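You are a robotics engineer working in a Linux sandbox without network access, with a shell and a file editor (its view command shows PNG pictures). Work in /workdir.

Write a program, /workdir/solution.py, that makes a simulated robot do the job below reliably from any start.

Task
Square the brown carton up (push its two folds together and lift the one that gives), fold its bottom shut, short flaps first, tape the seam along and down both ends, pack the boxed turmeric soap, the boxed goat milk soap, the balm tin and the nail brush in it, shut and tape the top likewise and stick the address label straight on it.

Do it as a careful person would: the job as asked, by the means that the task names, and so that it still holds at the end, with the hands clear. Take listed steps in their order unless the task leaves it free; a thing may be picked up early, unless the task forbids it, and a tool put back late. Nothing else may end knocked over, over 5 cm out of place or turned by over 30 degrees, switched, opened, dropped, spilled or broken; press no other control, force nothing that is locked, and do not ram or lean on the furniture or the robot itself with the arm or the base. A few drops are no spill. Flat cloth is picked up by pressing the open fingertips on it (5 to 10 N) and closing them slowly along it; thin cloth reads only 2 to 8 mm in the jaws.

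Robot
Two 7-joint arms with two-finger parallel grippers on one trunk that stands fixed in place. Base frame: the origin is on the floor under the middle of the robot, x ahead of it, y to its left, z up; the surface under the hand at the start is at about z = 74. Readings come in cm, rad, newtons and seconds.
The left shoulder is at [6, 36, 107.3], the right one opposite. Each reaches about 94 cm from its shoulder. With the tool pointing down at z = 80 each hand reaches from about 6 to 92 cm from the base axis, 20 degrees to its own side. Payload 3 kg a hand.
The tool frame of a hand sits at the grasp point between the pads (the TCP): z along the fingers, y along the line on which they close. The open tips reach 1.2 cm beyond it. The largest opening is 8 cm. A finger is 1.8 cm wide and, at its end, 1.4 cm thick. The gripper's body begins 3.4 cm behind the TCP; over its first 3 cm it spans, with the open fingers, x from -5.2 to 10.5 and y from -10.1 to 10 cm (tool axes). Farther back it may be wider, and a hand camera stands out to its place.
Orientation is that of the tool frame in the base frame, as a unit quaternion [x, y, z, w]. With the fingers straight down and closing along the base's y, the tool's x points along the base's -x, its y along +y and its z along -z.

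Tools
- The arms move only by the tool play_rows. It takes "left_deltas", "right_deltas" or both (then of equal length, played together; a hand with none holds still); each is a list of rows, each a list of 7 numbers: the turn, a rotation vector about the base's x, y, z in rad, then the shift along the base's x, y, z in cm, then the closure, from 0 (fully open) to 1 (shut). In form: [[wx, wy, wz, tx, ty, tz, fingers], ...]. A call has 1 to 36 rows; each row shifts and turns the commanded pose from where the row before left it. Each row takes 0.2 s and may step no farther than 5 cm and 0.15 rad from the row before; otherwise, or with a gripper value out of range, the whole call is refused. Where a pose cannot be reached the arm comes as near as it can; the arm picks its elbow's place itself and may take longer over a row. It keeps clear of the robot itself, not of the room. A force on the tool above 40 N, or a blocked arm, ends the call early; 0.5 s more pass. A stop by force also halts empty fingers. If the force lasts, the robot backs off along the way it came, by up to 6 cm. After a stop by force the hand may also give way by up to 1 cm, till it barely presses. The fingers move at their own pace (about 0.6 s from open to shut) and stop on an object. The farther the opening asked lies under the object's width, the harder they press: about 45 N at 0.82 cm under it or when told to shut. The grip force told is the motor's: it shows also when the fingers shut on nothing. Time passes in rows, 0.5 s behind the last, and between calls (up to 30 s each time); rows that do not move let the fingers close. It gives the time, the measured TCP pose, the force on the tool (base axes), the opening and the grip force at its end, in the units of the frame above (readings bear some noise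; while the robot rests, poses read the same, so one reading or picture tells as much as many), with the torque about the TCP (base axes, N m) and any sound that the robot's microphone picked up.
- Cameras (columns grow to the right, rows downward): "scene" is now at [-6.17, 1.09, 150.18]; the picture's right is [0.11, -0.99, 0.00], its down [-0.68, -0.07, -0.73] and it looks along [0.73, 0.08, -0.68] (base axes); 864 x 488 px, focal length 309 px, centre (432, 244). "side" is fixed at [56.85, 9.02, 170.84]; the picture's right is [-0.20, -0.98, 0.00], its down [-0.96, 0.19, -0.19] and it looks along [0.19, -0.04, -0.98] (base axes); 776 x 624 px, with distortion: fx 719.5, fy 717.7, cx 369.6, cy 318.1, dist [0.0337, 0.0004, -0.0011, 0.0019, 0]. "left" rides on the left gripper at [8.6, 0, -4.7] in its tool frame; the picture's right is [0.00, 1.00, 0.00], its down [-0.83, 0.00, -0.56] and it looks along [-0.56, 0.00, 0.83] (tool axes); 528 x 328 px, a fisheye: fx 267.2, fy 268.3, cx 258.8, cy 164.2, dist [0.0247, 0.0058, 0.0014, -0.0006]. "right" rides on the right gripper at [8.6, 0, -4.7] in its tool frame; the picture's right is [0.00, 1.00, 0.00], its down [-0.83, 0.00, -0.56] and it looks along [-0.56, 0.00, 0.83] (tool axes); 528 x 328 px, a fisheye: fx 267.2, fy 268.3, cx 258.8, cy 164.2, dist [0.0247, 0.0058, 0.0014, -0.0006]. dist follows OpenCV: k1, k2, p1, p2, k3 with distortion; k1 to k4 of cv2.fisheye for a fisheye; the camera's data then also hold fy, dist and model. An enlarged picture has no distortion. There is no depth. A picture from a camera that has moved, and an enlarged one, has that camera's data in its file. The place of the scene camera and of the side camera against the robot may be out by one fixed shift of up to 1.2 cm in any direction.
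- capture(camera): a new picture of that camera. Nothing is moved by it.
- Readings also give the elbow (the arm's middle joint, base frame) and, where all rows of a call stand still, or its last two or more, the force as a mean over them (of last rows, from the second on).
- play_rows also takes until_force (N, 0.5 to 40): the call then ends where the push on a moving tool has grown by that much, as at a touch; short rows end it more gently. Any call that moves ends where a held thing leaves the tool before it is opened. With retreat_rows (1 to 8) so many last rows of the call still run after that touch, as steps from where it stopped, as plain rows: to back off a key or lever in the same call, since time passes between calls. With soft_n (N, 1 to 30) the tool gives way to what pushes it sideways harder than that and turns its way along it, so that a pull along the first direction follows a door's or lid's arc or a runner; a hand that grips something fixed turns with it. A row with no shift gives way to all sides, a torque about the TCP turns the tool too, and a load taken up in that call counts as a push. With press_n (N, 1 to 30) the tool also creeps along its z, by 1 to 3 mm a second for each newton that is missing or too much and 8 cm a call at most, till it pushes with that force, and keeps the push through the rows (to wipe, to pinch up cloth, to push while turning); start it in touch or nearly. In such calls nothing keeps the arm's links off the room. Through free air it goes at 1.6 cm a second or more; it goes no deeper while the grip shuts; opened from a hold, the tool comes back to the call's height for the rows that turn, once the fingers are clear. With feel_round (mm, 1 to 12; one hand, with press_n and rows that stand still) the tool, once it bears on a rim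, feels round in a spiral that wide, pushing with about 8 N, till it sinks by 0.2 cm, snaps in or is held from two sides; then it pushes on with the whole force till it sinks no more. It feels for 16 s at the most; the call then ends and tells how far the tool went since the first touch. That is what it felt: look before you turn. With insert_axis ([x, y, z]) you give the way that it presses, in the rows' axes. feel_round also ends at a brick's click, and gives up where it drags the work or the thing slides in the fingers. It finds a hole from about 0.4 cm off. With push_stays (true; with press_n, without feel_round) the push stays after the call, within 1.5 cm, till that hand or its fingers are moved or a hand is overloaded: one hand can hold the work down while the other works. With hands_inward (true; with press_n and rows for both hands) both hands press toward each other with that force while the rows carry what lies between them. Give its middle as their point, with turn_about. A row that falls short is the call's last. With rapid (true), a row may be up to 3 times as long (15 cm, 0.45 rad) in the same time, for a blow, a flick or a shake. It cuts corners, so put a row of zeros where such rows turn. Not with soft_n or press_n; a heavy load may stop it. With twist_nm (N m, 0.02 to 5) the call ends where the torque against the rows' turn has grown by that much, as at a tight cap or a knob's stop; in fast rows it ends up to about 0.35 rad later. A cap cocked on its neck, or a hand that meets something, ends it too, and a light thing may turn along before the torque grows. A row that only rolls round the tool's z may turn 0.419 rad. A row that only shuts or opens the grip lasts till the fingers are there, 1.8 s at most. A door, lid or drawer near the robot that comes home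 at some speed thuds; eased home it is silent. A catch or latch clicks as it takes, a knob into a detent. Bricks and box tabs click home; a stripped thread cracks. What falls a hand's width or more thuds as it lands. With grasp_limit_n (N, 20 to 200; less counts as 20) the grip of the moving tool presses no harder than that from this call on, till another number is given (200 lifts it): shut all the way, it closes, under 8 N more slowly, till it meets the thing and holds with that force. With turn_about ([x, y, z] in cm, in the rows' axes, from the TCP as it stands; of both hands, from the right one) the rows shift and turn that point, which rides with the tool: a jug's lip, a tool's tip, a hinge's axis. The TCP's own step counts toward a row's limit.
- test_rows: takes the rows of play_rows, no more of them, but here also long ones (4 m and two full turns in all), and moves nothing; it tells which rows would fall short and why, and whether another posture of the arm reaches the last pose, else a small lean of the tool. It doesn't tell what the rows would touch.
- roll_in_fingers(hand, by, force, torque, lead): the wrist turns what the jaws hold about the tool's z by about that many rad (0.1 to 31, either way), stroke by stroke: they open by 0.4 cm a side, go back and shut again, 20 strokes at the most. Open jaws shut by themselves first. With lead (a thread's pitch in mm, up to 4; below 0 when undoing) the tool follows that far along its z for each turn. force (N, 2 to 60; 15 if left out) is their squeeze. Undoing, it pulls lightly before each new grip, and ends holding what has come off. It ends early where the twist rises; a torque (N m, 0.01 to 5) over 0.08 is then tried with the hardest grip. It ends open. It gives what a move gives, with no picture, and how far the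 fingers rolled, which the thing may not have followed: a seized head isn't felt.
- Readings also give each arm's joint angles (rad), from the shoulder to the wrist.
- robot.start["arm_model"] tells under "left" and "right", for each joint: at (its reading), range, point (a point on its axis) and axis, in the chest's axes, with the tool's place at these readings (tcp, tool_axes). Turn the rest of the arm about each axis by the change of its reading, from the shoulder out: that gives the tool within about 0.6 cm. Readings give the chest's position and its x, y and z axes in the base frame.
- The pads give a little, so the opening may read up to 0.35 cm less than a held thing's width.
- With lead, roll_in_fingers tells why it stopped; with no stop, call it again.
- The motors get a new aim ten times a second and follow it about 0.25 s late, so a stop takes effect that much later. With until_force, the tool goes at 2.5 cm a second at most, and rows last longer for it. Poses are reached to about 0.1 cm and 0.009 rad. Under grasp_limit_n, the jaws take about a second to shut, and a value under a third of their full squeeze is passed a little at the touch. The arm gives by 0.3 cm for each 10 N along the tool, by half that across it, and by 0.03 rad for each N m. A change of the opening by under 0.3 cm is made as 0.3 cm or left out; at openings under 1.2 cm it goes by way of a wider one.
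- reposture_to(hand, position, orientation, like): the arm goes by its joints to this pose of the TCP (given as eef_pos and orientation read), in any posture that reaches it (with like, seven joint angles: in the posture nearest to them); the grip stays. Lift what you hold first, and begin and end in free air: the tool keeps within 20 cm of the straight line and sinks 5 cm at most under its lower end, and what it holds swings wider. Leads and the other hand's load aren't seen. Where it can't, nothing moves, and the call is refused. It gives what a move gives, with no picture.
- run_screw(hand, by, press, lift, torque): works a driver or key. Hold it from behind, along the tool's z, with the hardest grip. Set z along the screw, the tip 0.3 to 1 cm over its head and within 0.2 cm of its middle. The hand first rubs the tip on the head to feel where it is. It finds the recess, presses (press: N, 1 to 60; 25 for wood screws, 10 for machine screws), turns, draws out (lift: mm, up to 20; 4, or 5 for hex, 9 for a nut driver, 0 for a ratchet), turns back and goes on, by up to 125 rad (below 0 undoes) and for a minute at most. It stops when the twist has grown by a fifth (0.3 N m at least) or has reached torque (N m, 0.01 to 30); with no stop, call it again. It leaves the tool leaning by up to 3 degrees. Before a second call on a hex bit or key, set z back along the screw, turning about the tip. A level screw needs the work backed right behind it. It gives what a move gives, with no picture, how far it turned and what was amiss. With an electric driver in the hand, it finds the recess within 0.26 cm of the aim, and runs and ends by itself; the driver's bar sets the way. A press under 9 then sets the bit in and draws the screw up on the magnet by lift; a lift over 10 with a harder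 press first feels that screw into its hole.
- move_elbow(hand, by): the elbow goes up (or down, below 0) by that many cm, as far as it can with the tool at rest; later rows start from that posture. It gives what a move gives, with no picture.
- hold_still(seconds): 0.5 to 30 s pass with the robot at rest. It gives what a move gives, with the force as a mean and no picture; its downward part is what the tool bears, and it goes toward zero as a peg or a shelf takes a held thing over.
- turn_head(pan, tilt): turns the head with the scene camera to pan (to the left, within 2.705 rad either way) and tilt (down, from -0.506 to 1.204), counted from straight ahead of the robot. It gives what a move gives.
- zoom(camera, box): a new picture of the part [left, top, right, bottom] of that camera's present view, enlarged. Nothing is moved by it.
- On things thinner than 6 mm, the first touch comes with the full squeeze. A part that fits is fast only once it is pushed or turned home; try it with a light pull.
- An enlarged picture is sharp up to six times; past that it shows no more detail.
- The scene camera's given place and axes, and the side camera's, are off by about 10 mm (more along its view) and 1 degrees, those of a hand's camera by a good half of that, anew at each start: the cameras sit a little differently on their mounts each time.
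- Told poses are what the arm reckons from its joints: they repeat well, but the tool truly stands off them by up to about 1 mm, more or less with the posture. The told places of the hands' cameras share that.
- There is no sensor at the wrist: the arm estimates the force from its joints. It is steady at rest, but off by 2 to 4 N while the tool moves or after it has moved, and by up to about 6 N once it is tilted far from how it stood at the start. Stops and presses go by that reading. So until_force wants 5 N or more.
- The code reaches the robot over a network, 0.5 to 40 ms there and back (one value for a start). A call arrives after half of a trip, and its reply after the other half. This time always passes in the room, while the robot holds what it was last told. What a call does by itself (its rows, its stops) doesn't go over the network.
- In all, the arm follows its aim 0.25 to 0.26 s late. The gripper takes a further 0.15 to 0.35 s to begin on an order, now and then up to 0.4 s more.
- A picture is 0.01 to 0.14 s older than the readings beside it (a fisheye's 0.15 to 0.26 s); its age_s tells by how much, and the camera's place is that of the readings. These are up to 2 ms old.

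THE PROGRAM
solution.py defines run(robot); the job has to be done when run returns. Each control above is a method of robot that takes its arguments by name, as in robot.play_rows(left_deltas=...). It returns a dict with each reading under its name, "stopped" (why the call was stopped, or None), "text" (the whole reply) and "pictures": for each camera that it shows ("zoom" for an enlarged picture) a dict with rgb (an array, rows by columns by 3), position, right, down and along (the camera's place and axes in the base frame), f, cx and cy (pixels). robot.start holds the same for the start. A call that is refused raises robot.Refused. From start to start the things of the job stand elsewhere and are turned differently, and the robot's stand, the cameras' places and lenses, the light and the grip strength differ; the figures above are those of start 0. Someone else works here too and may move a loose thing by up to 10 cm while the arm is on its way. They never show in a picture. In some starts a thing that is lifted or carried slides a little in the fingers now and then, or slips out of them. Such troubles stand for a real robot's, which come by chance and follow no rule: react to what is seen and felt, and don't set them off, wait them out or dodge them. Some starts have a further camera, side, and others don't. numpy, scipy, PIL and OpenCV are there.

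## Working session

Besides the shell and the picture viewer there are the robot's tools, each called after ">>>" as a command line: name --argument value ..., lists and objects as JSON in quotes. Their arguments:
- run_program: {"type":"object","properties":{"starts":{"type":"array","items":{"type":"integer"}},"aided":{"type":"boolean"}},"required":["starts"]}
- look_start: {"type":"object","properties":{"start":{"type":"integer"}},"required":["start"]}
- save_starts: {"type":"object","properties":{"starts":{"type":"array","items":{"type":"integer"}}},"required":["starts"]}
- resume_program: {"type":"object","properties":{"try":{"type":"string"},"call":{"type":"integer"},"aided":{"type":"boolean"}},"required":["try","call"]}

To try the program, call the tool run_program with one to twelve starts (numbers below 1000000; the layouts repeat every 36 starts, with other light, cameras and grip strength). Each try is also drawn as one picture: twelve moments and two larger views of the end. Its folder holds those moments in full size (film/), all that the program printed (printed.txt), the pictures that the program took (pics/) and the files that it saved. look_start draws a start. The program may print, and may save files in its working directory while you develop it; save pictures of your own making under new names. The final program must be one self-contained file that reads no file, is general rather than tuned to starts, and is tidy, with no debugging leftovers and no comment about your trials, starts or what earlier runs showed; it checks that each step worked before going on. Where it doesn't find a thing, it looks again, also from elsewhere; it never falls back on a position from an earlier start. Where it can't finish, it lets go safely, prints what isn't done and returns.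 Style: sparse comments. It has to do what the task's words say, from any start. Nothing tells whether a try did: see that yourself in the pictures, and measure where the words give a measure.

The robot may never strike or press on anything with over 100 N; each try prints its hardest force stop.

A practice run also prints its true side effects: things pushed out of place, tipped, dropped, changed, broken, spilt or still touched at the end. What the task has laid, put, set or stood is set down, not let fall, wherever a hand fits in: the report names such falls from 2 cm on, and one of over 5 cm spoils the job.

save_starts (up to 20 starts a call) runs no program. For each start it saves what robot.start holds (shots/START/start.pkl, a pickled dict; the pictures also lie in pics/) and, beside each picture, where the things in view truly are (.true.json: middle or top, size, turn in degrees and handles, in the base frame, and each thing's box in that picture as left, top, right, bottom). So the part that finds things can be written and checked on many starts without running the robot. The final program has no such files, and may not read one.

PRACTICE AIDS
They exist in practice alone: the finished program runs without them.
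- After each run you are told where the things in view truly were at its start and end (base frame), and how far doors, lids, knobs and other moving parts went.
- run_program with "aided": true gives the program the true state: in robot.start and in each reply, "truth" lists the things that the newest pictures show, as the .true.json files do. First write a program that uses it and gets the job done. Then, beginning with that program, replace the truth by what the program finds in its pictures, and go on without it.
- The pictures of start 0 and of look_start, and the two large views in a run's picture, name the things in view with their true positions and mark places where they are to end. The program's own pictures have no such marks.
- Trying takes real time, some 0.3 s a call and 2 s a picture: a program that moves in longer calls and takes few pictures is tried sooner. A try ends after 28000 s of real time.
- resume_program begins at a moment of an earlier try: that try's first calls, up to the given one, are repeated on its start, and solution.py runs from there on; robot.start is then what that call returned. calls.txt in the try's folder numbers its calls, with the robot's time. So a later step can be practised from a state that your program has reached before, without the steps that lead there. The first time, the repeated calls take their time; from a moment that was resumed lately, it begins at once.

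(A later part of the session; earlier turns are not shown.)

```bash
cd /workdir; cat src/d_models.py
```

```text
# ---------------------------------------------------------------- the things

LONG, SHORT, TALL, FLAP, CARD = 22.0, 15.0, 9.6, 7.6, 0.35
BOTTOM_UP, UPRIGHT = TABLE + TALL / 2 + FLAP, TABLE + TALL / 2 + 0.2
MATS = {'left': (24, 19), 'right': (33, 19)}
FEEDER, HANDLE = 81.5, 2.2


def carton_solids(middle, a, b, c, angle, *ends):
    """Walls round the axis c, the long ones along a. Each end gives its flaps' inward angles (+a, -a, +b, -b)."""
    d = b * sin(angle) - a * cos(angle)
    n = a * sin(angle) + b * cos(angle)
    walls = [(s * LONG / 2 * a, SHORT * d, s * n, TALL / 2 - CARD) for s in (1, -1)]
    walls += [(s * SHORT / 2 * d, LONG * a, s * b, TALL / 2) for s in (1, -1)]
    solids = []
    for i, (centre, along, out, hinge) in enumerate(walls):
        solids.append(block(middle + centre - along / 2 - hinge * c, along, CARD * out, 2 * hinge * c))
        for s, flaps in zip((1, -1), ends):
            reach, face = s * c * cos(flaps[i]) - out * sin(flaps[i]), out * cos(flaps[i]) + s * c * sin(flaps[i])
            root = middle + centre - 0.49 * along + s * hinge * c + CARD / 2 * (out - face)
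            solids.append(block(root, 0.98 * along, FLAP * reach, CARD * face))
    return solids


def lying_solids(x):
    """From the middle of the lowest wall, the heading of the sleeve's axis and the opening angle."""
    c, a = heading(x[2]), heading(x[2] + 90)
    middle = at_height(x, TABLE + CARD) + SHORT / 2 * (Z * sin(x[3]) - a * cos(x[3]))
    return carton_solids(middle, a, Z, c, x[3], [0] * 4, [0] * 4)


def standing_solids(x, height):
    """From the middle, the heading of the long walls, the corner angle and the upper flaps' angles."""
    lower = [0 if height == BOTTOM_UP else 90] * 4
    return carton_solids(at_height(x, height), heading(x[2]), heading(x[2] + 90), Z, x[3], x[4:8], lower)


def gun_solids(x):
    """The red parts, from the grip point on the handle."""
    p, a, b = at_height(x, 0), heading(x[2]), heading(x[2] + 90)
    return [slab([*(p - 4.6 * a)[:2], x[2]], 12.9, 2.16, 76.2, 78.8), disc(p + 7.8 * a + 2.7 * b, 3.8, 80, 80.06)]


def held_handle(slip, p, R):
    """The gun's handle in a hand, slid along the tool's x and z and turned about its y."""
    corners = block(vec(-1.85, -1.08, -1.3), 12.9 * X, 2.16 * Y, 2.6 * Z)
    return [p + (corners @ rot(Y, slip[2]).T + vec(slip[0], 0, slip[1])) @ R.T]


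Good = collections.namedtuple('Good', 'tone width height depth shape solids')
GOODS = {
    'turmeric soap': Good('yellow', 5.6, 2.6, 0.6, rectangle(8, 5.6), lambda x: [slab(x, 8, 5.6, x[3], x[3] + 2.6)]),
    'goat milk soap': Good('white', 5.6, 2.6, 0.6, rectangle(8, 5.6), lambda x: [slab(x, 8, 5.6, x[3], x[3] + 2.6)]),
    'balm tin': Good('white', 5.3, 2.6, 0.2, circle(2.3), lambda x: [disc(at_height(x, 0), 2.33, x[3] + 2.6, x[3] + 2.62)]),
    'nail brush': Good('cream', 3.6, 2.9, 0.6, rectangle(9, 3.4),
                       lambda x: [slab(x, 9.1, 3.5, x[3], x[3] + 1.3), slab(x, 8.4, 3.1, x[3] + 1.3, x[3] + 2.9)]),
}


def best_fit(model, guesses, spread, views, tone, reaches=(20, 12, 7, 4, 3)):
    """The first guess that leads to a good fit, or else the best of them."""
    best = None, -1
    for guess in guesses:
        best = max(best, fit(model, guess, spread, views, tone, reaches), key=lambda result: result[1])
        if best[1] > 0.8:
            break
    return best


def locate_lying(views, middle, angles):
    """The carton on its side, opened by about one of these angles."""
    def guesses():
        for angle in angles:
            yield [*middle, angle]
        for angle in angles:
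            over = SHORT * cos(angle)
            pose, _ = spot(views, 'brown', rectangle(24.4, LONG + over), [TABLE + 0.6 + 0.7 * SHORT * sin(angle)],
                           middle, 20, range(-60, 61, 4), 1.2)
            yield [*(pose[:2] + over / 2 * heading(pose[2] + 90)[:2]), pose[2], angle]
    return best_fit(lying_solids, guesses(), (2, 2, 6, 12), views, 'brown')


def locate_standing(views, guess, height):
    def guesses():
        yield guess
        for change in (-20, 20):
            yield guess + change * vec(0, 0, 0, 0, 1, 1, 1, 1)
        pose, _ = spot(views, 'brown', rectangle(LONG + 1, SHORT + 1), [TABLE + 0.5, height + 4], guess, 14, gap=1.2)
        yield np.r_[pose, guess[3:]]
    return best_fit(lambda x: standing_solids(x, height), guesses(), (2, 2, 6, 2, 20, 20, 20, 20), views, 'brown')


def locate_gun(views, middle, radius):
    core, _ = spot(views, 'red', circle(3.8), [80], middle, radius, [0])
    guesses = [[*(core - 7.8 * heading(a) - 2.7 * heading(a + 90))[:2], a] for a in range(-90, 91, 5)]
    bars = np.array([at_height(x, 78.8) + np.linspace(-10, 1, 12)[:, None] * heading(x[2]) for x in guesses])
    filled = np.nansum([view.sample(view.tone('red'), view.project(bars)) for view in views], (0, 2))
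    return fit(gun_solids, guesses[np.argmax(filled)], (1, 1, 6), views, 'red', (12, 7, 4, 3))


def locate_good(name, views, middle, radius):
    """Place and heading of one of the goods, and the height that it stands on."""
    good = GOODS[name]
    heights = [MAT + good.height] + [MAT + 0.5] * (good.tone == 'cream')
    pose, share = spot(views, good.tone, good.shape, heights, middle, radius, range(0, 180, 6))
    x, matched = fit(good.solids, [*pose, MAT], (0.6, 0.6, 6, 0.3), views, good.tone, (8, 5, 3, 3))
    return x, min(share, matched + 0.3)


def locate_label(views, middle, radius):
    pose, share = spot(views, 'white', rectangle(11.4, 7.6), [FEEDER], middle, radius, range(-72, 73, 4))
    x, matched = fit(lambda x: [slab(x, 11.4, 7.6, x[3] - 0.02, x[3])], [*pose, FEEDER], (1, 1, 5, 0.1), views, 'white', (8, 5, 3, 3))
    return x, min(share, matched + 0.3)


def table_edge(views):
    """The front edge's x: the line in the table's plane where all views see a step in brightness."""
    xs = np.arange(44, 62, 0.2)
    places = np.stack(np.broadcast_arrays(xs[:, None], np.arange(-40, 40.0), TABLE), -1)
    steps = []
    for view in views:
        pixels = view.project(places)
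        light = view.sample(view.channels[2], pixels)
        plain = view.sample(view.tone('green') + view.tone('brown'), pixels) < 0.3
        steps.append(np.where(plain[3:] & plain[:-3], np.minimum(np.abs(light[3:] - light[:-3]), 0.3), np.nan))
    return xs[np.argmax(np.nansum(steps, (0, 2)) / (np.isfinite(steps).sum((0, 2)) + 20))] + 0.3


class Carton:
    """The standing carton: u points along it, away from the robot, and v to the left."""

    def __init__(self, x, height):
        self.x, self.height = np.array(x, float), height
        self.middle, self.u, self.v = at_height(x, height), heading(x[2]), heading(x[2] + 90)
        self.short_flaps, self.long_flaps = self.x[4:6], self.x[6:8]

    def top(self, along=0, across=0, up=0):
        return self.middle + along * self.u + across * self.v + (TALL / 2 + 0.2 + up) * Z


def clearance(pose, obstacles):
    """Least gap between a hand and upright blocks (pose, length, width, top)."""
    p, R, closure = pose
    out = 4 * (1 - closure) + 1.4
    points = [(x, s * y, z) for s in (1, -1) for x in (-0.9, 0.9) for y, z in ((out, TIP), (out + 1, -2))]
    points += [(x, y, z) for x in (-3.1, 3.1) for y in np.linspace(-10.2, 10.2, 11) for z in (-3.7, -10)]
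    points += [(x, y, -4.5) for x in (-5.2, 8, 10.5) for y in (-2.2, 0, 2.2)]
    points = p + np.array(points) @ R.T
    gaps = []
    for x, length, width, top in obstacles:
        local = (points - at_height(x, top)) @ rot(Z, x[2])
        gaps.append(np.max([np.abs(local[:, 0]) - length / 2, np.abs(local[:, 1]) - width / 2, local[:, 2]], 0).min())
    return min(gaps)
```

```bash
cd /workdir; cat src/e_job.py
```

```text
# ---------------------------------------------------------------- the job

SEEN = 0.6
PARKED = {h: (vec(54, 36 * SIDE[h], 104), tilted(-X), 0) for h in HANDS}
PACKING = (('turmeric soap', -2.5, 74.7, 25), ('goat milk soap', -2.5, 77.3, 22), ('balm tin', 4, 74.9, 15), ('nail brush', -2.2, 79.8, 15))
LEVEL_POSTURE = [0.78, 0.6, 0.06, 2.48, -2.31, 1.66, 0.4]


class Job:
    def __init__(self, robot):
        self.arms = Arms(robot)
        self.mats, self.goods = {}, {}
        self.edge = self.lying = self.box = self.feeder = self.gun_place = self.slip = None

    # ---- looking

    def search(self, what, stations, locate):
        """Looks from one station after the other till the thing is made out."""
        for station in stations:
            self.arms.go(**station)
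            found, share = locate(self.arms.look(*station))
            if share > SEEN:
                return found
        raise Failed(f'the {what} cannot be seen')

    def search_with(self, h, what, middle, yaw, locate):
        stations = [{h: viewing(middle + shift * X, heading(SIDE[h] * (yaw + turn)), tilt, distance)}
                    for shift, turn, tilt, distance in ((0, 0, 22, 27), (-3, -35, 10, 36), (3, 20, 15, 38))]
        return self.search(what, stations, lambda views: locate(views, middle, 20))

    def find_lying(self, *angles):
        middle = at_height(self.lying, TABLE + 1) - 6 * Y + 8 * sin(angles[0]) * (Y + Z)
        stations = [{h: viewing(middle + 8 * SIDE[h] * Y, heading(yaw * SIDE[h]), 10, distance)[:2] + (1,) for h in HANDS}
                    for yaw, distance in ((110, 34), (85, 38), (135, 38))]
        self.lying = self.search('carton', stations, lambda views: locate_lying(views, self.lying[:3], angles))
        return at_height(self.lying, TABLE), heading(self.lying[2]), heading(self.lying[2] + 90), self.lying[3]

    def find_box(self, short=None, long=None, hands=HANDS):
        """Renews the standing carton's place; the flaps are expected at these angles, or as they were."""
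        box = self.box
        guess = np.r_[box.x[:4], box.short_flaps if short is None else [short] * 2, box.long_flaps if long is None else [long] * 2]
        middle = at_height(box.middle, max(box.height, UPRIGHT + 3))
        stations = [{h: viewing(middle, rot(Z, turn * SIDE[h]) @ box.v * SIDE[h], 0, distance)[:2] + (1,) for h in hands}
                    for turn, distance in ((0, 31), (20, 36), (-20, 36))]
        self.box = Carton(self.search('carton', stations, lambda views: locate_standing(views, guess, box.height)), box.height)
        return self.box

    def survey(self):
        """Measures how each hand camera sits, from views of the mat on its side, and finds the table's edge."""
        arms, views = self.arms, {h: [] for h in HANDS}
        for h, size in MATS.items():
            def locate(seen):
                views[h] += seen
                return spot(seen, 'green', rectangle(*size), [MAT], vec(70, 32 * SIDE[h]), 18, gap=1.2)
            stations = [{h: (vec(x, y * SIDE[h], z), tilted(-X, 10), 0)} for x, y, z in ((56, 30, 106), (62, 24, 110), (52, 38, 110))]
            self.mats[h] = self.search('mat', stations, locate)
        for yaw, tilt, distance, forward, outward in ((265, 5, 33, 0, 0), (180, 25, 26, 0, -13), (95, 5, 33, 0, -2),
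                                                      (95, 20, 25, -11, 0), (30, 25, 30, 0, 0), (150, 20, 24, 0, 0)):
            arms.go(**{h: viewing(at_height(self.mats[h], MAT) + vec(forward, outward * SIDE[h], 0),
                                  heading(yaw * SIDE[h]), tilt, distance) for h in HANDS}, speed=4)
            for h, view in zip(HANDS, arms.look(*HANDS)):
                views[h].append(view)
        for h, size in MATS.items():
            self.mats[h], share = fit(lambda x: [slab(x, *size, TABLE, MAT)], self.mats[h], (2, 2, 8), views[h], 'green',
                                      (20, 14, 9, 5, 3, 3), arms.eyes[h])
            if share < 0.5:
                raise Failed('the views of the mat do not agree')
        self.edge = table_edge(views['left'] + views['right'])
        self.lying = vec(self.edge + 16, (self.mats['left'][1] + self.mats['right'][1]) / 2 + 5, 0)

    # ---- squaring up

    def slide_to_edge(self):
        """Drags the flat carton between the mats, its near flaps beyond the table's edge."""
        arms, mat = self.arms, self.mats['left']
        x, slope = self.edge + 9.1, np.tan(np.radians(wrap(mat[2], 90)))
        goal = vec(x, mat[1] - 12 * np.hypot(1, slope) + (x - mat[0]) * slope - 4 * abs(slope) - 14, 0)

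        def tips(pose, up):
            a, p = heading(pose[2] + 90), at_height(pose, TABLE + up)
            return {'left': (p + 5 * a + 2 * Z, tilted(a), 1), 'right': (p - 15 * a + 2.45 * Z, tilted(-a), 1)}

        for _ in range(5):
            self.find_lying(2)
            pose = self.lying
            if (np.abs(pose[:3] - goal) < (0.8, 0.8, 3)).all() or pose[3] > 12:
                return
            arms.go(**tips(pose, 8))
            seen, share = fit(lying_solids, pose, (2, 2, 6, 1), arms.look(*HANDS), 'brown')
            if share > 0.5 and np.linalg.norm(seen[:2] - pose[:2]) < 1.5:
                arms.go(**tips(pose, 0.7), speed=1.5)
                arms.go(**tips(pose, -0.9), speed=0.4)
                arms.go(**tips(goal, -0.9), speed=0.7, turn=0.04)
                self.lying = goal
            arms.rise(TABLE + 8)
        raise Failed('the flat carton does not slide to the edge')

    def open_folds(self):
        """Pushes the two folds together and lifts the right one, which gives."""
        arms = self.arms
        for squeeze in (1.3, 1.5, 1.7, 1.7):
            self.slide_to_edge()
            middle, c, a = at_height(self.lying, TABLE), heading(self.lying[2]), heading(self.lying[2] + 90)

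            def left(push, up=0):
                R = rot(c, -8) @ tilted(a)
                return middle + (11 - push) * a + (0.28 + up) * Z - R @ vec(-0.9, 0, TIP), R, 0.4

            def right(push, up=0, lean=8):
                R = rot(c, lean) @ tilted(-a)
                return middle - (26 - push) * a + (0.82 + up) * Z - R @ vec(-0.9, 0, TIP), R, 0.4

            def arc(angle, push=0):
                return right(SHORT * (1 - cos(angle)) + push, SHORT * sin(angle) - 0.12)

            if self.lying[3] < 12:
                arms.go([left(-0.9, 3), left(-0.9, 0.5), left(-0.9)], [right(-1, up, -8) for up in (3, 0.3, -0.2)], speed=2)
                arms.go(left(-0.6), right(-0.6), speed=1)
                arms.go([left(0.4), left(0.5), left(squeeze)], [right(0.4), right(0.5, 1.5), right(squeeze, 1.5)], speed=0.3)
                arms.go(left(0.1), arc(8, 0.4), speed=0.5)
                arms.go(right=[arc(angle) for angle in range(12, 53, 4)], speed=1.1)
                arms.wait(6)
                arms.go(right=[arc(angle) for angle in range(48, 19, -4)] + [arc(18, -2)], speed=1.1)
                arms.go(left(-0.7, 2), right(-2.3, 8), speed=1.5)
                arms.rise(TABLE + 18)
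            if self.find_lying(22, 35, 10, 2)[3] > 12:
                return
        raise Failed('the carton does not open')

    def square(self):
        """Bends the walls past the right angle, by a near flap, till they rest square."""
        arms, peak = self.arms, 135
        arms.reposture('right', vec(self.edge - 7, self.lying[1] - 16, TABLE + 20), frame(X, heading(-90) * cos(60) + Z * sin(60)), LEVEL_POSTURE)
        for _ in range(6):
            middle, c, a = at_height(self.lying, TABLE), heading(self.lying[2]), heading(self.lying[2] + 90)
            angle = self.lying[3]
            if abs(angle - 90) < 1.8:
                return

            def pinch(angle, back=0, aside=0, closure=1):
                wall, out = Z * sin(angle) - a * cos(angle), a * sin(angle) + Z * cos(angle)
                p = middle + (aside - LONG / 2) * a + CARD * Z + 4 * wall - CARD / 2 * out - (11.2 + back) * c
                return p, frame(c, wall), closure

            p, R, _ = pinch(angle, 5)
            arms.go(PARKED['left'], [(at_height(p, max(p[2], TABLE + 10)), R, 0.65), (p,)])
            arms.go(right=pinch(angle, closure=0.65), speed=1)
            arms.grip('right', 1)
            held = arms.opening('right') > 0.08
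            if held:
                if angle > 70:
                    peak = min(peak + 1.4 * (90 - angle), 150) if angle < 90 else 90 - 40 - 1.4 * (angle - 90)
                arms.go(right=[pinch(x) for x in np.linspace(angle, peak, int(abs(peak - angle) / 6) + 2)], turn=0.12)
                arms.wait(12)
                arms.go(right=[pinch(x) for x in np.linspace(peak, 90, 8)] + [pinch(90, 0, -3 * (angle < 70))], speed=1, turn=0.1)
                self.lying = self.lying - np.r_[3 * (angle < 70) * a[:2], 0, 0]
            p, R, _ = arms.pose['right']
            arms.go(right=[(p, R, 0.6)] * 4 + [(p - 5 * c,)])
            self.view_end(90 if held else angle)
        raise Failed('the carton does not stay square')

    def view_end(self, angle):
        middle = at_height(self.lying, TABLE + 7)
        stations = [{'left': viewing(middle, heading(yaw), tilt, distance)[:2] + (1,)}
                    for yaw, tilt, distance in ((100, 0, 36), (125, 0, 38), (70, 5, 38))]
        self.lying = self.search('carton', stations, lambda views: locate_lying(views, self.lying[:3], (angle, angle - 15, angle + 12)))

    def stand_up(self):
        """Takes the uppermost near flap and sets the sleeve on its far end."""
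        arms = self.arms
        goal = vec(self.edge + 12.4, -4, BOTTOM_UP - 0.1)
        for _ in range(3):
            middle, c, a = at_height(self.lying, TABLE), heading(self.lying[2]), heading(self.lying[2] + 90)
            shear = -SHORT * cos(self.lying[3]) * a
            p, R, centre = middle + shear - 11 * c + 15.5 * Z, frame(c, -a), middle + shear / 2 + 7.85 * Z
            arms.go(PARKED['left'], (p - 4.5 * c, R, 0.5))
            arms.go(right=(p,), speed=1.2)
            arms.grip('right', 1)

            def carry(place, share):
                turned = rot(Z, (-108 - self.lying[2]) * share ** 2) @ rot(a, 90 * share)
                return place + turned @ (p - centre), turned @ R

            if arms.opening('right') > 0.08:
                arms.go(right=carry(centre + 3 * Z, 0), speed=1)
            if arms.opening('right') > 0.08:
                break
            arms.go(right=[(None, None, 0.4)] * 4 + [(arms.pose['right'][0] - 5 * c,)])
            self.view_end(90)
        else:
            raise Failed('the carton cannot be lifted')
        path = [carry(centre + (goal - centre) * s + (3 + 5 * np.sin(np.pi * s)) * Z, s) for s in np.linspace(0, 1, 13)[1:]]
        arms.go(right=path, speed=2, turn=0.14)
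        arms.go(right=[carry(goal + up * Z, 1) for up in (1.2, 0.1)], speed=0.7)
        arms.go(right=[(None, None, 0.5)] * 4)
        arms.rise(BOTTOM_UP + 19)
        self.box = Carton([*goal[:2], -18, 180 - self.lying[3], 0, 0, 0, 0], BOTTOM_UP)
        self.find_box()

    # ---- flaps

    def over_short_flaps(self, inward, up):
        """Each hand's outer fingertip at a short flap, from its hinge: the left hand's near, the right hand's far."""
        box, poses = self.box, {}
        for h, lean in (('left', 18), ('right', 0)):
            n = SIDE[h] * box.u
            turned = rot(np.cross(Z, n), -lean)
            tip = box.top(0, 0, up - 0.55) + (inward - 11.2) * n
            poses[h] = tip + turned @ (TIP * Z - 4 * n), turned @ tilted(SIDE[h] * box.v), 0
        return poses

    def outside_long_flaps(self, angle, reach, slope=38, gap=1.35):
        """Both hands' fingertips beside the long flaps when these are folded in by an angle."""
        box, poses = self.box, {}
        for h in HANDS:
            out = SIDE[h] * box.v
            R = frame(-out * cos(slope) - Z * sin(slope), out * sin(slope) - Z * cos(slope))
            tip = box.top(-2, 0, reach * cos(angle) + gap * sin(angle) - 0.2) + (7.67 - reach * sin(angle) + gap * cos(angle)) * out
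            poses[h] = tip - 0.3 * R[:, 2], R, 0.4
        return poses

    def circle_round(self, *poses):
        """Takes both hands between the carton's sides and its ends without their meeting."""
        box, arms = self.box, self.arms
        wide = {h: (box.top(-9 * SIDE[h], 13 * SIDE[h], 14), tilted(SIDE[h] * box.v)) for h in HANDS}
        arms.go(**both([wide, *poses]))

    def fold_short_flaps(self):
        """Draws each flap inward by its edge, then creases both deeply."""
        arms = self.arms
        for _ in range(4):
            box = self.box
            standing = [(s, angle) for s, angle in zip((1, -1), box.short_flaps) if angle < 22]
            if not standing:
                break
            for s, angle in standing:
                def on_edge(angle, reach=7.25):
                    return box.top(s * (11.2 - 7.5 * sin(angle)), 0, reach * cos(angle) - 0.55 + TIP), tilted(-box.v), 1
                arms.go((box.top(-8, 22, 16),), [(at_height(on_edge(angle)[0], box.height + 17), *on_edge(angle)[1:]), on_edge(angle, 9)])
                arms.go(right=[on_edge(x) for x in (*np.linspace(angle, 30, 7), 40, 50, 60, 68)], speed=0.6)
                arms.wait(1)
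                arms.rise(box.height + 17)
            self.find_box(short=38)
        else:
            raise Failed('the short flaps do not fold')
        self.circle_round(self.over_short_flaps(1.6, 10))
        arms.go(**self.over_short_flaps(1.6, 7.5))
        path = ((1.7, 5.4), (2.7, 4.4), (2.8, 2), (2.6, 0), (2.2, -2), (1.6, -3.8))
        arms.go(**both([self.over_short_flaps(*point) for point in path]), speed=0.6)
        arms.wait(4)
        arms.go(**both([self.over_short_flaps(2.2, -1), self.over_short_flaps(2.2, 10)]), speed=1.5)
        self.circle_round()
        self.find_box(short=85)

    def fold_long_flaps(self):
        arms, beside = self.arms, self.outside_long_flaps
        for _ in range(3):
            arms.raise_elbow()
            if min(self.box.long_flaps) < -15:
                arms.go(**beside(0, 12, 80, 9.5))
                arms.raise_elbow()
                arms.go(**beside(0, 2.5, 80, 9.5), speed=2)
                arms.go(**both([beside(0, 2.8, 80, 6), beside(0, 4.5, 70, 3.4), beside(0, 5.5, 50, 1.9), beside(0, 5.5)]), speed=0.6)
            else:
                arms.go(**beside(0, 11, gap=10))
                arms.raise_elbow()
                arms.go(**beside(0, 5.5, gap=2.5))
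            path = ((15, 5.5), (30, 5.2), (50, 4.5), (70, 4), (80, 3.6), (94, 3.6))
            arms.go(**both([beside(*point) for point in path]), speed=0.5)
            arms.wait(4)
            arms.go(**both([beside(60, 4.5), beside(30, 5, gap=3), beside(20, 7, gap=8)]), speed=1.5)
            if min(self.find_box(long=50).long_flaps) > 35:
                return
        raise Failed('the long flaps do not fold')

    def spread_flaps(self):
        """Bends the upper flaps outward, to make room for a hand."""
        arms, box = self.arms, self.box
        self.circle_round(self.over_short_flaps(3, 11))
        arms.go(**self.over_short_flaps(2.6, 6.2), speed=2)
        arms.go(**both([self.over_short_flaps(1.4, 6.2), self.over_short_flaps(-1.6, 5)]), speed=0.6)
        arms.wait(2)
        arms.go(**both([self.over_short_flaps(1.4, 6.2), self.over_short_flaps(2.6, 12)]), speed=1.5)
        self.circle_round()

        def inside(angle, reach, gap):
            poses = self.outside_long_flaps(-angle, reach, 85, -gap)
            return {h: (p + 2 * box.u - 0.2 * R[:, 2], R, 0.6) for h, (p, R, _) in poses.items()}

        for _ in range(3):
            arms.go(**both([inside(0, 12, 2.2), inside(0, 6.3, 2.2)]), speed=2)
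            path = [inside(angle, 6, 1.1) for angle in (5, 20, 40, 60)] + [inside(angle, 5.6, 1) for angle in (80, 100)]
            arms.go(**both(path), speed=0.7)
            arms.wait(4)
            arms.go(**both([inside(70, 5.6, 1.5), inside(45, 6, 2), inside(20, 14, 2)]), speed=1.2)
            box = self.find_box(short=-8, long=-55)
            if max(box.long_flaps) < -40:
                return
        raise Failed('the long flaps do not stay open')

    def turn_over(self):
        """Clasps the carton between both hands and rolls it onto its bottom in two quarter turns."""
        arms, box = self.arms, self.box

        def clasp(middle, pitch, half, slope=9):
            down = box.u * sin(pitch) - Z * cos(pitch)
            poses = {}
            for h in HANDS:
                out = SIDE[h] * box.v
                R = frame(down * sin(slope) - out * cos(slope), -out * sin(slope) - down * cos(slope))
                poses[h] = middle + half * out - R @ vec(0.9, 0, TIP), R, 0.55
            return poses

        corners = np.array([(along, up) for along in (-11.35, 11.35) for up in (7.4, -10)])
        middle = at_height(box.middle, TABLE + 10)
        arms.raise_elbow()
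        arms.go(**clasp(middle + 12 * Z, 20, 15))
        arms.raise_elbow()
        for pitch, begin, goal in ((48, 0, vec(self.edge + 10, -3, 0)), (62, 90, vec(self.edge + 13, -4, 0))):
            arms.go(**clasp(middle, pitch, 9.2))
            arms.go(**clasp(middle, pitch, 7.55), speed=0.3)
            path = []
            for share in np.linspace(0, 1, 10):
                lowest = (corners @ vec(-sin(begin + 90 * share), cos(begin + 90 * share))).min()
                place = at_height(middle + (goal - middle) * share, TABLE - lowest + 1.5)
                path.append(clasp(place, pitch - 90 * share, 7.55))
            arms.go(**both(path), speed=1.2, turn=0.1)
            middle = place - 1.5 * Z
            arms.go(**both([clasp(middle, pitch - 90, half) for half in (7.55, 9.2)]), speed=0.4)
        arms.go(**both([clasp(middle + 5 * Z, -20, 12), clasp(middle + 20 * Z, 0, 18, 40)]))
        self.box = Carton([*middle[:2], box.x[2], 180 - box.x[3], 0, 0, 0, 0], UPRIGHT)
        self.find_box()
```

```bash
cd /workdir; cat src/f_job.py; cat dev/e.py dev/b.sh dev/dbg.py dev/rec.py dev/i.py dev/e_i.py
```

```text
    # ---- taping

    def take_gun(self):
        arms, place = self.arms, at_height(self.mats['right'], 77)
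        for _ in range(5):
            gun = self.search_with('right', 'tape gun', place, 170, locate_gun)
            p, R = at_height(gun, 77.4), tilted(-heading(gun[2]))
            arms.go(right=(p + 7 * Z, R, 0.2))
            seen, share = fit(gun_solids, gun, (1, 1, 5), arms.look('right'), 'red', (8, 5, 3, 3))
            if share > 0.5 and np.linalg.norm(seen[:2] - gun[:2]) < 1:
                p, R = at_height(seen, 77.4), tilted(-heading(seen[2]))
                self.gun_place = self.gun_place or (p, R)
                arms.go(right=[(p + 4 * Z, R), (p,)], speed=1.2, until_force=12)
                arms.grip('right', 1)
                arms.go(right=[(p + 2 * Z,), (p + 4 * Z,)], speed=0.6)
                if self.holds('right', HANDLE):
                    return
                arms.go(right=[(p + 0.3 * Z,), *[(None, None, 0.2)] * 4], speed=1)
            arms.rise(TABLE + 18, 'right')
        raise Failed('the tape gun cannot be taken')

    def holds(self, h, width):
        return abs(self.arms.opening(h) - width) < 0.45

    def return_gun(self):
        arms, (p, R) = self.arms, self.gun_place
        arms.go(right=[(vec(60, -38, 100), tilted(-X)), (p + 10 * Z, R)], speed=2.5)
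        arms.go(right=(p + 2 * Z,), speed=1.5)
        arms.go(right=(p + 0.05 * Z,), speed=0.5, until_force=10)
        arms.go(right=[(None, None, 0.2)] * 5)
        arms.rise(TABLE + 22, 'right')

    def fetch_gun(self):
        """Brings the gun upright beside the carton and sees how it sits in the fingers."""
        arms = self.arms
        for _ in range(4):
            self.slip = np.zeros(3)
            self.take_gun()
            p, R = self.gun_at(15, 7, 90)
            arms.go(right=[(vec(64, -36, 102),), (p - 16 * self.box.v, R)], speed=2.5)
            self.find_box(hands=('left',))
            p, R = arms.measured('right')
            arms.go(viewing(p + 4 * Z, unit(self.box.v - self.box.u), -40, 26))
            views = arms.look('left')
            self.slip, share = best_fit(lambda x: held_handle(x, p, R), ([0, 0, 0], [-1, 0, 0], [0, 0, 15]), (1, 1, 10), views, 'red')
            if self.holds('right', HANDLE) and share > 0.5 and (np.abs(self.slip) < (1.2, 0.8, 9)).all():
                return
            self.return_gun()
        raise Failed('the tape gun does not stay in the fingers')

    def gun_at(self, along, up, slope):
        """The right hand's pose with the gun's roller there and its handle raised by slope."""
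        box = self.box
        nose, face = box.u * cos(slope) - Z * sin(slope), box.u * sin(slope) + Z * cos(slope)
        R = frame(box.v, -nose) @ rot(Y, -self.slip[2])
        return box.top(along, 0, up) - 18.3 * nose + 3.45 * face - R @ vec(self.slip[0], 0, self.slip[1]), R

    def meet_wall(self, side, start, up, slope):
        """Feels with the roller for the far (1) or near (-1) wall; gives where it bears on it."""
        arms, twists = self.arms, []
        for along in np.arange(start, start - 2.6, -0.25):
            arms.go(right=self.gun_at(side * along, up, slope), speed=0.3)
            twists.append(-side * arms.torque('right') @ self.box.v)
            if twists[-1] - min(twists) > 0.4:
                return side * along
        raise Failed('the tape gun does not meet the wall')

    def roll(self, path, up, idle):
        """Rolls along the seam and keeps the push near 10 N; gives the height that it has come to."""
        for along, slope in path:
            self.arms.go(right=self.gun_at(along, up, slope), speed=0.7)
            up += np.clip(0.02 * (self.arms.force('right')[2] - idle - 10), -0.2, 0.3)
        return up

    def tape(self):
        """Lays one strip up the far wall, along the seam and down the near wall, while the left hand holds the flaps."""
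        arms, gun = self.arms, self.gun_at
        self.fetch_gun()
        box = self.box

        def astride(up):
            R = rot(box.v, -35) @ tilted(-box.u)
            return box.top(-3, 0, up) - R @ vec(0.9, 0, TIP), R, 0

        def aside(along, across, up):
            R = frame(-box.v * cos(55) - Z * sin(55), box.v * sin(55) - Z * cos(55))
            return box.top(along, across, up) - R @ vec(0.9, 0, TIP), R, 0.5

        arms.go(astride(8))
        arms.go(astride(-1.2), speed=0.6)
        arms.go(right=[gun(15.5, 5, 90), gun(15, -5, 94)], speed=1.5)
        arms.heard.clear()
        idle = arms.force('right')[2]
        far = self.meet_wall(1, 13.7, -5, 94)
        arms.go(right=gun(far, -1, 94), speed=0.4)
        arms.go(right=[gun(far, -0.2, 94), gun(far - 0.2, 0.5, 94), gun(far - 0.7, 1, 92)], speed=0.3)
        up = self.roll(((10.9, 91), (10.6, 90), (10.2, 90), (9, 89), (6.5, 88)), 1.15, idle)
        arms.go(astride(2), speed=0.7)
        arms.go([(astride(4)[0] + 6 * box.v - box.u,), aside(-2, 11, 4), aside(0, 5.8, 1.5)])
        arms.go(aside(0, 5.8, -0.8), speed=0.5)
        up = self.roll(((5.5, 87), (2, 82), (-2, 76), (-6, 68), (-9.5, 61)), up, idle) - 0.75
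        corner = ((-10.8, 0.8, 62), (-11.9, 1, 58), (-12.8, 0.3, 45), (-13.3, -1, 28))
        arms.go(right=[gun(along, up + height, slope) for along, height, slope in corner], speed=0.6, turn=0.08)
        near = self.meet_wall(-1, 13, -1, 28)
        for up, slope in ((-4, 28), (-7, 28), (-7, 40), (-7, 44), (-7, 47), (-7, 50), (-7, 53)):
            arms.go(right=gun(near - 0.3 * (slope > 28), up, slope), speed=0.5, turn=0.06)
            if 'snap' in arms.heard:
                break
        arms.go(right=gun(-16, up + 1, slope), speed=0.6)
        p, R = gun(-16, -2, slope)
        arms.go([aside(0, 7, 3), aside(-3, 16, 10)], (p - 14 * box.v + 5 * box.u, R), speed=2)
        self.return_gun()
        if not {'rip', 'snap'} <= arms.heard or min(self.find_box(long=90).long_flaps) < 75:
            raise Failed('the tape does not hold the flaps')

    # ---- packing

    def find_good(self, name):
        middle = at_height(self.mats['left'], MAT + 2)
        return self.search_with('left', name, middle, 200, lambda *where: locate_good(name, *where))

    def grasp(self, name, x, tilt):
        """The way of taking one of the goods that keeps the hand farthest from the things round it."""
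        good, box = GOODS[name], self.box
        obstacles = [(self.feeder, 12, 11.8, FEEDER), (box.x, 25, 29, box.height + 10), (vec(60, 72, 0), 80, 40, 200)]
        obstacles += [(other, 8.4, 5.6, MAT + 2.9) for key, other in self.goods.items() if key != name]
        p = at_height(x, x[3] + good.height - good.depth)
        yaws = range(0, 300, 15) if name == 'balm tin' else [yaw for yaw in x[2] + np.arange(-180, 361, 180) if -10 < yaw < 300]
        options = [(p, rot(heading(yaw), lean) @ tilted(heading(yaw), tilt), 1 - min(good.width + 2.2, 8) / 8)
                   for yaw in yaws for lean in (0, 10, -10, 18, -18)]
        scores = [min(clearance(pose, obstacles), 1.5) - 0.04 * abs(np.degrees(np.arcsin(pose[1][2, 1]))) for pose in options]
        return options[np.argmax(scores)]

    def take_good(self, name, tilt):
        arms, good = self.arms, GOODS[name]
        for _ in range(5):
            x = self.goods[name] = self.find_good(name)
            p, R, closure = self.grasp(name, x, tilt)
            arms.go([(p + 14 * Z, R, closure), (p + 7 * Z,)])
            seen, share = fit(good.solids, x, (0.6, 0.6, 5, 0.2), arms.look('left'), good.tone, (8, 5, 3, 3))
            if share > 0.4 and np.linalg.norm(seen[:2] - x[:2]) < 1:
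                arms.go([(p + 4 * Z,), (p,)], speed=1, until_force=10)
                arms.grip('left', 1, grasp_limit_n=20)
                arms.go((p + 3 * Z,), speed=1)
                if self.holds('left', good.width):
                    return
                arms.go([(p + 0.3 * Z,), *[(None, None, closure)] * 4], speed=1)
            arms.rise(TABLE + 20, 'left')
        raise Failed(f'the {name} cannot be taken')

    def pack(self):
        """Stacks the soaps and the brush against the right wall and stands the tin beside them."""
        arms = self.arms
        arms.go(PARKED['left'], viewing(self.box.top(), -self.box.v, -20, 38))
        arms.raise_elbow()
        label = self.find_label()
        self.feeder = label[:3] + np.r_[2.6 * heading(label[2])[:2], 0]
        for name in GOODS:
            self.goods[name] = self.find_good(name)
        for name, across, base, tilt in PACKING:
            good = GOODS[name]
            for _ in range(4):
                self.take_good(name, tilt)
                arms.rise(95.5, 'left')
                box = self.box
                R = tilted(np.sign(across) * box.v, tilt)
                arms.go((at_height(box.top(0, across), 95.5), R))
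                seen, share = locate_standing(arms.look(*HANDS), box.x, box.height)
                if self.holds('left', good.width):
                    break
            else:
                raise Failed(f'the {name} slips')
            del self.goods[name]
            p = at_height(box.top(0, across), base + good.height - good.depth)
            arms.go((at_height(p, 89),), speed=2)
            arms.go((p,), speed=1, until_force=8)
            if 'soap' in name:
                arms.go((arms.pose['left'][0] - 1.2 * box.v,), speed=0.4)
            arms.go([(None, None, 1 - min(good.width + 2.2, 8) / 8)] * 4)
            arms.go([(arms.pose['left'][0] + 4 * Z,), (at_height(p, 98),)], speed=1.5)
        arms.grip('left', 0, grasp_limit_n=200)
        self.find_box()

    # ---- labelling

    def find_label(self):
        return self.search_with('left', 'label', vec(self.mats['left'][0] + 18, self.mats['left'][1] - 7, FEEDER), 180, locate_label)

    def label(self):
        """Peels the label off its feeder, lays it on the left half of the top and presses it on."""
        arms = self.arms

        def pinching(tip, ahead, slope, closure=1):
            R = frame(ahead * cos(slope) - Z * sin(slope), np.cross(ahead, Z))
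            return tip - TIP * R[:, 2], R, closure

        def pressing(along, up, lean=1, across=3.85):
            R = frame(lean * (0.5 * box.v - 0.2 * box.u) - Z, box.u)
            return box.top(along, across, up + 0.7) - TIP * R[:, 2], R, 1

        arms.go(right=PARKED['right'])
        for _ in range(3):
            x = self.find_label()
            e = heading(x[2])

            def peeling(ahead, up, closure=1):
                return pinching(at_height(x, FEEDER + up) + (ahead - 5.7) * e, e, 44, closure)

            arms.go([peeling(-4, 8, 0.6), peeling(-2, 0.2, 0.6)])
            arms.go(peeling(1.55, 0.2, 0.6), speed=0.7)
            arms.go([peeling(1.55, 0.2, 0.8)] * 3 + [peeling(1.9, 1.3, 0.8)], speed=0.4)
            arms.go(peeling(2, 1.7))
            arms.grip('left', 1)
            arms.go([peeling(*point) for point in ((2.7, 4), (3, 7), (2, 10), (-4, 14))], speed=0.8)
            arms.look('left')
            break
        box = self.find_box(hands=('right',))
        arms.go(pinching(box.top(-1, 3.85, 14), box.u, 40), (box.top(8, -14, 14), tilted(box.u)), speed=2)
        arms.look(*HANDS)
        path = ((-1, 8, 45), (-1.5, 6.5, 45), (-3, 4, 47), (-3.6, 2.05, 47))
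        arms.go([pinching(box.top(along, 3.85, up), box.u, slope) for along, up, slope in path], speed=0.6)
        arms.go(right=[pressing(8, 8, across=-4), pressing(4.2, 3)])
        arms.go(right=pressing(4.2, -0.7), speed=0.5)
        p, R, _ = arms.pose['left']
        apart = R[:, 1] * np.sign(R[2, 1])
        arms.go([(p + apart / 2, R, 0.87), (p + apart, R, 0.75)], speed=0.3)
        arms.go((p + apart - 5 * box.u + 0.5 * Z,), speed=0.4)
        arms.go((p + 8 * (Z + box.v - box.u),))
        arms.go(PARKED['left'], pressing(4.2, 2))
        for along in (0, -3.8):
            arms.go(right=[pressing(along, 2, 0), pressing(along, 0.5, 0)], speed=1)
            arms.go(right=[pressing(along, -1.1, 0)] * 3 + [pressing(along, 2, 0)], speed=0.5)
        arms.rise(box.height + 20)
        self.find_box()
def run(robot):
    job=Job(robot)
    for step in (job.survey,job.open_folds,job.square,job.stand_up,job.fold_short_flaps,job.fold_long_flaps,job.tape,job.turn_over,job.spread_flaps,job.pack,job.fold_short_flaps,job.fold_long_flaps,job.tape,job.label):
        try: step()
        except Failed as e: print(step.__name__,e); return
        dbg('DONE',step.__name__,job.arms.reply['t'])
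    job.arms.go(**PARKED)
#!/bin/bash
cd /workdir; dev/mk.sh src/*.py dev/dbg.py "$@"
import sys as _sys
np.set_printoptions(precision=2, suppress=True, linewidth=220)
_D=open('dbg.txt','w'); _T={}
def dbg(*a):
    r=_REC[0]; _print(f'[{r._k if r else 0}]',*a,file=_D,flush=True)
def _where():
    f=_sys._getframe(2); o=[]
    while f and len(o)<1:
        if 'self' in f.f_locals and isinstance(f.f_locals['self'],Job) and f.f_code.co_name not in ('search','search_with','<lambda>'): o.append(f'{f.f_code.co_name}:{f.f_lineno}')
        f=f.f_back
    return ' '.join(o)
def _carton():
    T={k[13:]:t for k,t in _T.items() if 'carton' in k}; s=''
    P={k:np.array(T[k]['centre']) for k in ('','back wall','left wall','right wall') if k in T}
    for a,b in (('left wall','right wall'),('','back wall')):
        if a in P and b in P: s+=f'mid {(P[a]+P[b])/2} '; break
    if '' in T: s+=f"front {T['']['centre']} yaw {T['']['yaw']} tilt {T[''].get('tilt')} "
    elif 'inside' in T: s+=f"in {T['inside']['top']} yaw {T['inside']['yaw']} "
    w=[T[k]['now'] if k!='back wall' else 180-T[k]['now'] for k in ('left wall','right wall','back wall') if k in T]
    return s+(f'th {w[0]:.1f} ' if w else '')+' '.join(f"{k[0] if k[:2]!='ba' else 'k'}{k.split()[1][0].upper()}{t['now']:.0f}" for k,t in sorted(T.items()) if 'flap' in k)
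def _true(key):
    if key=='carton': return _carton()
    return ' '.join(f"{t.get('centre')} yaw {t.get('yaw')} tilt {t.get('tilt')} {t.get('handles','')}" for k,t in _T.items() if key in k)
def _hook():
    look,play=Arms.look,Arms.play
    def look2(self,*h):
        n=len(_SEEN); v=look(self,*h); _T.clear()
        for r in _SEEN[n:]: _T.update({t['name']:t for t in r})
        return v
    def play2(self,steps,options):
        ok=play(self,steps,options); r=self.reply
        ex=[l for l in r['text'].split('\n') if not l.startswith(('t:','left_','right_','chest','head','left joints allow','right joints allow','stops so'))]
        dbg('  go',_where(),f"t{r['t']}",*[f"{h[0]} {np.array(r[h+'_eef_pos'])} F{np.round(r[h+'_force']).astype(int)} w{r[h+'_width']}"+(f" e{r['left_elbow'][1]:.0f}" if h=='left' else f" M{np.round(r['right_ft_torque'],1)}" if any(k in _where() for k in ('tape','meet','roll','_gun')) else '') for h in HANDS if h in steps[0]],*(['>>']+ex if ex else []))
        return ok
    Arms.look,Arms.play=look2,play2
    for name,key in (('locate_lying','carton'),('locate_standing','carton'),('locate_gun','tape gun'),('locate_label','address'),('locate_good',None)):
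        def mk(f,name,key):
            def g(*a,**k):
                x,q=f(*a,**k); dbg('SEE',_where(),name[7:],x,'%.2f'%q,'| TRUE',_true(key or a[0])); return x,q
            return g
        globals()[name]=mk(globals()[name],name,key)
_fit=fit
def fit(*a,**k):
    x,q=_fit(*a,**k)
    if isinstance(_sys._getframe(1).f_locals.get('self'),Job): dbg('FIT',(lambda:_where())(),x,'%.2f'%q)
    return x,q
_bf=best_fit
def best_fit(*a,**k):
    x,q=_bf(*a,**k); s=_sys._getframe(1).f_locals.get('self')
    if isinstance(s,Job):
        t=_T.get('red tape gun'); p,R=s.arms.measured('right')
        dbg('FIT slip',x,'%.2f'%q,*(['TRUE handle',R.T@(np.array(t['handles'][0])-p),'centre',R.T@(np.array(t['centre'])-p)] if t else []))
    return x,q
_SEEN=[]
_hook()
import pickle as _pk, os as _os
class _Rec:
    """dev only: logs replies; on a resume, replays the logged ones first"""
    def __init__(s,robot,log=None,n=0):
        s._r=robot; s.Refused=robot.Refused; s._old=[]; s._n=n; s._k=0; s._f=open('log.pkl','wb'); s.start=robot.start; s._warned=False
        if log:
            f=open(log,'rb')
            while True:
                try: s._old.append(_pk.load(f))
                except EOFError: break
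            s.start=s._old.pop(0)
        _pk.dump(s.start,s._f)
    @property
    def replaying(s): return s._k<s._n
    def __getattr__(s,name):
        def call(**kw):
            if s._k<s._n:
                nm,okw,r=s._old.pop(0)
                assert nm==name,('replay differs',s._k+1,nm,name)
                if not s._warned and not _same(okw,kw): _print('!! replay args differ at call',s._k+1,name); s._warned=True
            else:
                try: r=getattr(s._r,name)(**kw)
                except s.Refused as e: r=('refused',str(e))
            s._k+=1
            if name=='capture' and '_SEEN' in globals(): _SEEN.append(r.get('truth') or [])
            _pk.dump((name,kw,r),s._f); s._f.flush()
            if isinstance(r,tuple): raise s.Refused(r[1])
            return r
        return call
def _same(a,b):
    if set(a)!=set(b): return False
    for k in a:
        try:
            if np.shape(a[k])!=np.shape(b[k]) or not np.allclose(a[k],b[k],atol=2e-2): return False
        except TypeError:
            if a[k]!=b[k]: return False
    return True
_print=print
_REC=[None]
def print(*a,**k):
    r=_REC[0]
    if r is not None and r.replaying: return
    _print(f'[{r._k if r else 0}]',*a,**k,flush=True)
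def _wrap(fn,log,n):
    def run(robot):
        _REC[0]=_Rec(robot,log,n); fn(_REC[0])
    return run
def inspect(job):
    a,b=job.arms,job.box
    a.go(left=viewing(b.top(-11,0,-3),-b.u,-25,24),right=viewing(b.top(11.3,0,-3),rot(Z,-50)@b.u,-12,19))
    a.look(*HANDS)
def run(robot):
    job=Job(robot)
    for step in (job.survey,job.open_folds,job.square,job.stand_up,job.fold_short_flaps,job.fold_long_flaps,job.tape,job.turn_over,job.spread_flaps,job.pack,job.fold_short_flaps,job.fold_long_flaps,job.tape):
        step()
    inspect(job)
```

```bash
cd /workdir; grep -n "def tape" -A75 dev/p1.py | head -130; ls runs | tail -12; cat dev/mk.sh
```

```text
101:def tape(b,G,u,v,zc):
102-    zt=zc+5.0
103-    def hold(a,h,lean=35):
104-        R=rot(v,-lean)@frame(-Z,x=-u); return (G+a*u+(zt+h)*Z-R@A(.9,0,1.2),R,0)
105-    b.go(right=(A(62,-36,98),DOWN,.3),w=.14); t=find(b,'gun',('right','side','scene'))
106-    b.go(left=[hold(-3,8)],w=.14); b.go(left=hold(-3,-.6),v=.6); state(b,'held'); print(b.q('left'))
107-    G,u,v=standing(b,'again')
108-    Rg=rot(Z,t['yaw']); pg=A(*t['handles'][0])+Rg@A(4,0,0)
109-    def gs(tag):
110-        for c in ('side',):
111-            b.cap(c); t=[t for t in b.tr if 'gun' in t['name']]
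112-            if t: break
113-        if not t: print(tag,'no gun',b.last['right_width']); return
114-        t=t[0]; R=b.R['right']; p=b.pos('right')
115-        print(tag,'handle',R.T@(A(*t['handles'][0])-p),'centre',R.T@(A(*t['centre'])-p),b.last['right_width'],b.last['right_gripper_force'],b.force('right'),b.last['right_ft_torque'])
116-    b.go(right=[(pg+8*Z,Rg@DOWN)]); b.go(right=(pg,),v=1.2); b.go(right=(None,None,1)); gs('grip')
117-    def gun(a,z,beta):
118-        t=np.radians(beta); x=u*np.cos(t)-Z*np.sin(t); y=u*np.sin(t)+Z*np.cos(t)
119-        return (G+a*u+(zt+z)*Z-19.5*x+3.45*y,frame(v,x=-x))
120-    b.go(right=[(pg+2*Z,)],v=.6); p,R=gun(15,3,88)
121-    b.go(right=[(pg+6*Z,),(A(64,-36,104),),(p-18*v,R),(p,)],v=2,w=.1); gs('there')
122-    def st(tag):
123-        T,_=state(b,tag,quiet=True); t=[t for t in b.tr if 'gun' in t['name']]
124-        c=T.get('inside') or {}; x=b.R['right']; m=Rot.from_quat(b.last['right_orientation']).as_matrix()
125-        F=b.force('right'); Fl=b.force('left')
126-        print(tag,'F',A(F@u,F@v,F[2]),'M %.2f'%(np.array(b.last['right_ft_torque'])@v),'w',b.last['right_width'],'Fl',A(Fl@u,Fl@v,Fl[2]),c.get('top'),c.get('yaw'),[round(T[k]['now']) for k in sorted(T) if 'bottom' in k],t and t[0]['foot_top_z'],[x['name'] for x in b.tr if 'tape' in x['name'] and 'gun' not in x['name'] and 'mat' not in x['name']])
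127-    b.go(right=gun(14.5,-5,94),left=hold(-3,-1.2),v=1); st('by'); G,u,v=standing(b)
128-    for a in (13,12.6,12.3,12,11.7):
129-        b.go(right=gun(a,-5,94),v=.3); st(a)
130-    b.go(right=gun(11.7,-1,94),v=.4); st('top')
131-    b.go(right=[gun(11.7,-.3,94),gun(11.5,.4,94),gun(11,.7,92),gun(10,.8,90)],v=.3); st('corner')
132-    for a in (8,6):
133-        b.go(right=gun(a,.75,88),v=.5); st(a)
134-    def side(a,w,h,gam=55):
135-        g=np.radians(gam); R=frame(-v*np.cos(g)-Z*np.sin(g),x=v*np.sin(g)-Z*np.cos(g))
136-        return (G+a*u+w*v+(zt+h)*Z-R@A(.9,0,1.2),R,.5)
137-    b.go(left=hold(-3,2),v=.7); st('lifted')
138-    b.go(left=[(hold(-4,4)[0]+6*v,),side(-2,11,4),side(0,5.8,1.5)],w=.14); st('side'); b.cap('left'); print(b.q('left'))
139-    b.go(left=side(0,5.8,-.8),v=.5); st('pressed')
140-    for a,be in ((0,80),(-5,72),(-10,60)):
141-        b.go(right=gun(a,.75,be),v=.8); st(a)
142-    b.look('side',G+zt*Z,18)
143-    b.go(right=[gun(-11.3,.8,62),gun(-12.4,1.0,58),gun(-13.3,.3,45),gun(-13.6,-1,28)],v=.6,w=.06); st('corner'); print(b.q('right'))
144-    for a in (-13.1,-12.8,-12.5,-12.3):
145-        b.go(right=gun(a,-1,28),v=.3); st(a)
146-    for z in (-4,-7):
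147-        b.go(right=gun(a,z,28),v=.5); st(z)
148-    b.look('scene',G-11*u+zt*Z,16)
149-    for be in (40,44,47,50,53):
150-        b.go(right=gun(a-.3,-7,be),v=1,w=.05); snap='snap' in b.last['text']; st(be)
151-        if snap: break
152-    b.go(right=gun(-16,-6,be),v=.6); st('away')
153-    p,R=gun(-16,-2,be)
154-    b.go(right=[(p-14*v+5*u,R),(A(60,-38,96),Rg@DOWN),(pg+5*Z,)],v=2,w=.1); b.go(right=(pg+.05*Z,),v=.6); b.go(right=(None,None,.3)); b.go(right=(pg+14*Z,))
155-    b.go(left=[side(0,7,3),side(-3,16,10)]); state(b,'done'); b.look('scene',G-11*u+(zt-4)*Z,14)
156-def clasp(G,a,pitch,half,gam=9,g=.55):
157-    f=np.cross(a,Z); t,k=np.radians([pitch,gam]); w=-Z*np.cos(t)+f*np.sin(t); o={}
158-    for h,s in (('left',1),('right',-1)):
159-        R=frame(-s*a*np.cos(k)+w*np.sin(k),x=-s*a*np.sin(k)-w*np.cos(k)); o[h]=(G+s*a*half-R@A(.9,0,1.2),R,g)
160-    return o
161-def centre(b,tag=''):
162-    T,a=state(b,tag); P={k:A(*T[k]['centre']) for k in ('','back wall','left wall','right wall') if k in T}
163-    if 'left wall' in P and 'right wall' in P: return (P['left wall']+P['right wall'])/2
164-    if '' in P and 'back wall' in P: return (P['']+P['back wall'])/2
165-    print('no centre',list(T))
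166-def flip(b):
167-    G,u,v=standing(b); c=centre(b); print(c)
168-    def sq(tag):
169-        print(tag,'squeeze %.1f'%((b.force('left')-b.force('right'))@v/2),b.force('left'),b.force('right'),b.q('left'),b.q('right'))
170-    if b.R['left'][2,0]<.3: b.go(left=[(A(60,24,102),DOWN),(A(62,20,102),frame(-Z,x=-v))],right=[(A(58,-30,100),DOWN),(A(58,-26,102),frame(-Z,x=Y))],w=.14)
171-    b.go(**clasp(c+8*Z,v,20,14),w=.14)
172-    box=np.array([[a,z] for a in (-11.35,11.35) for z in (7.4,-10.0)])
173-    P=c*A(1,1,0)+84.0*Z
174-    for p0,goal,t0 in ((48,A(63,-3,0),0),(62,A(66,-4,0),90)):
175-        b.go(**clasp(P,v,p0,9.2),w=.14); sq('open')
176-        b.go(**clasp(P,v,p0,7.45),v=.3); sq('shut')
061_start26
061_start3
061_start30
061_start8
062_start21
062_start8
063_start21
064_start21
065_start21
066_start21
066_start8
067_start8
#!/bin/bash
# usage: mk.sh files... [@try call]
cd /workdir; F=(); LOG=None; N=0
while [ $# -gt 0 ]; do case $1 in @*) LOG="'/workdir/runs/${1:1}/log.pkl'"; N=$2; shift;; *) F+=($1);; esac; shift; done
cat "${F[@]}" dev/rec.py > solution.py; echo "run=_wrap(run,$LOG,$N)" >> solution.py; python3 -m py_compile solution.py; rm -rf __pycache__
```

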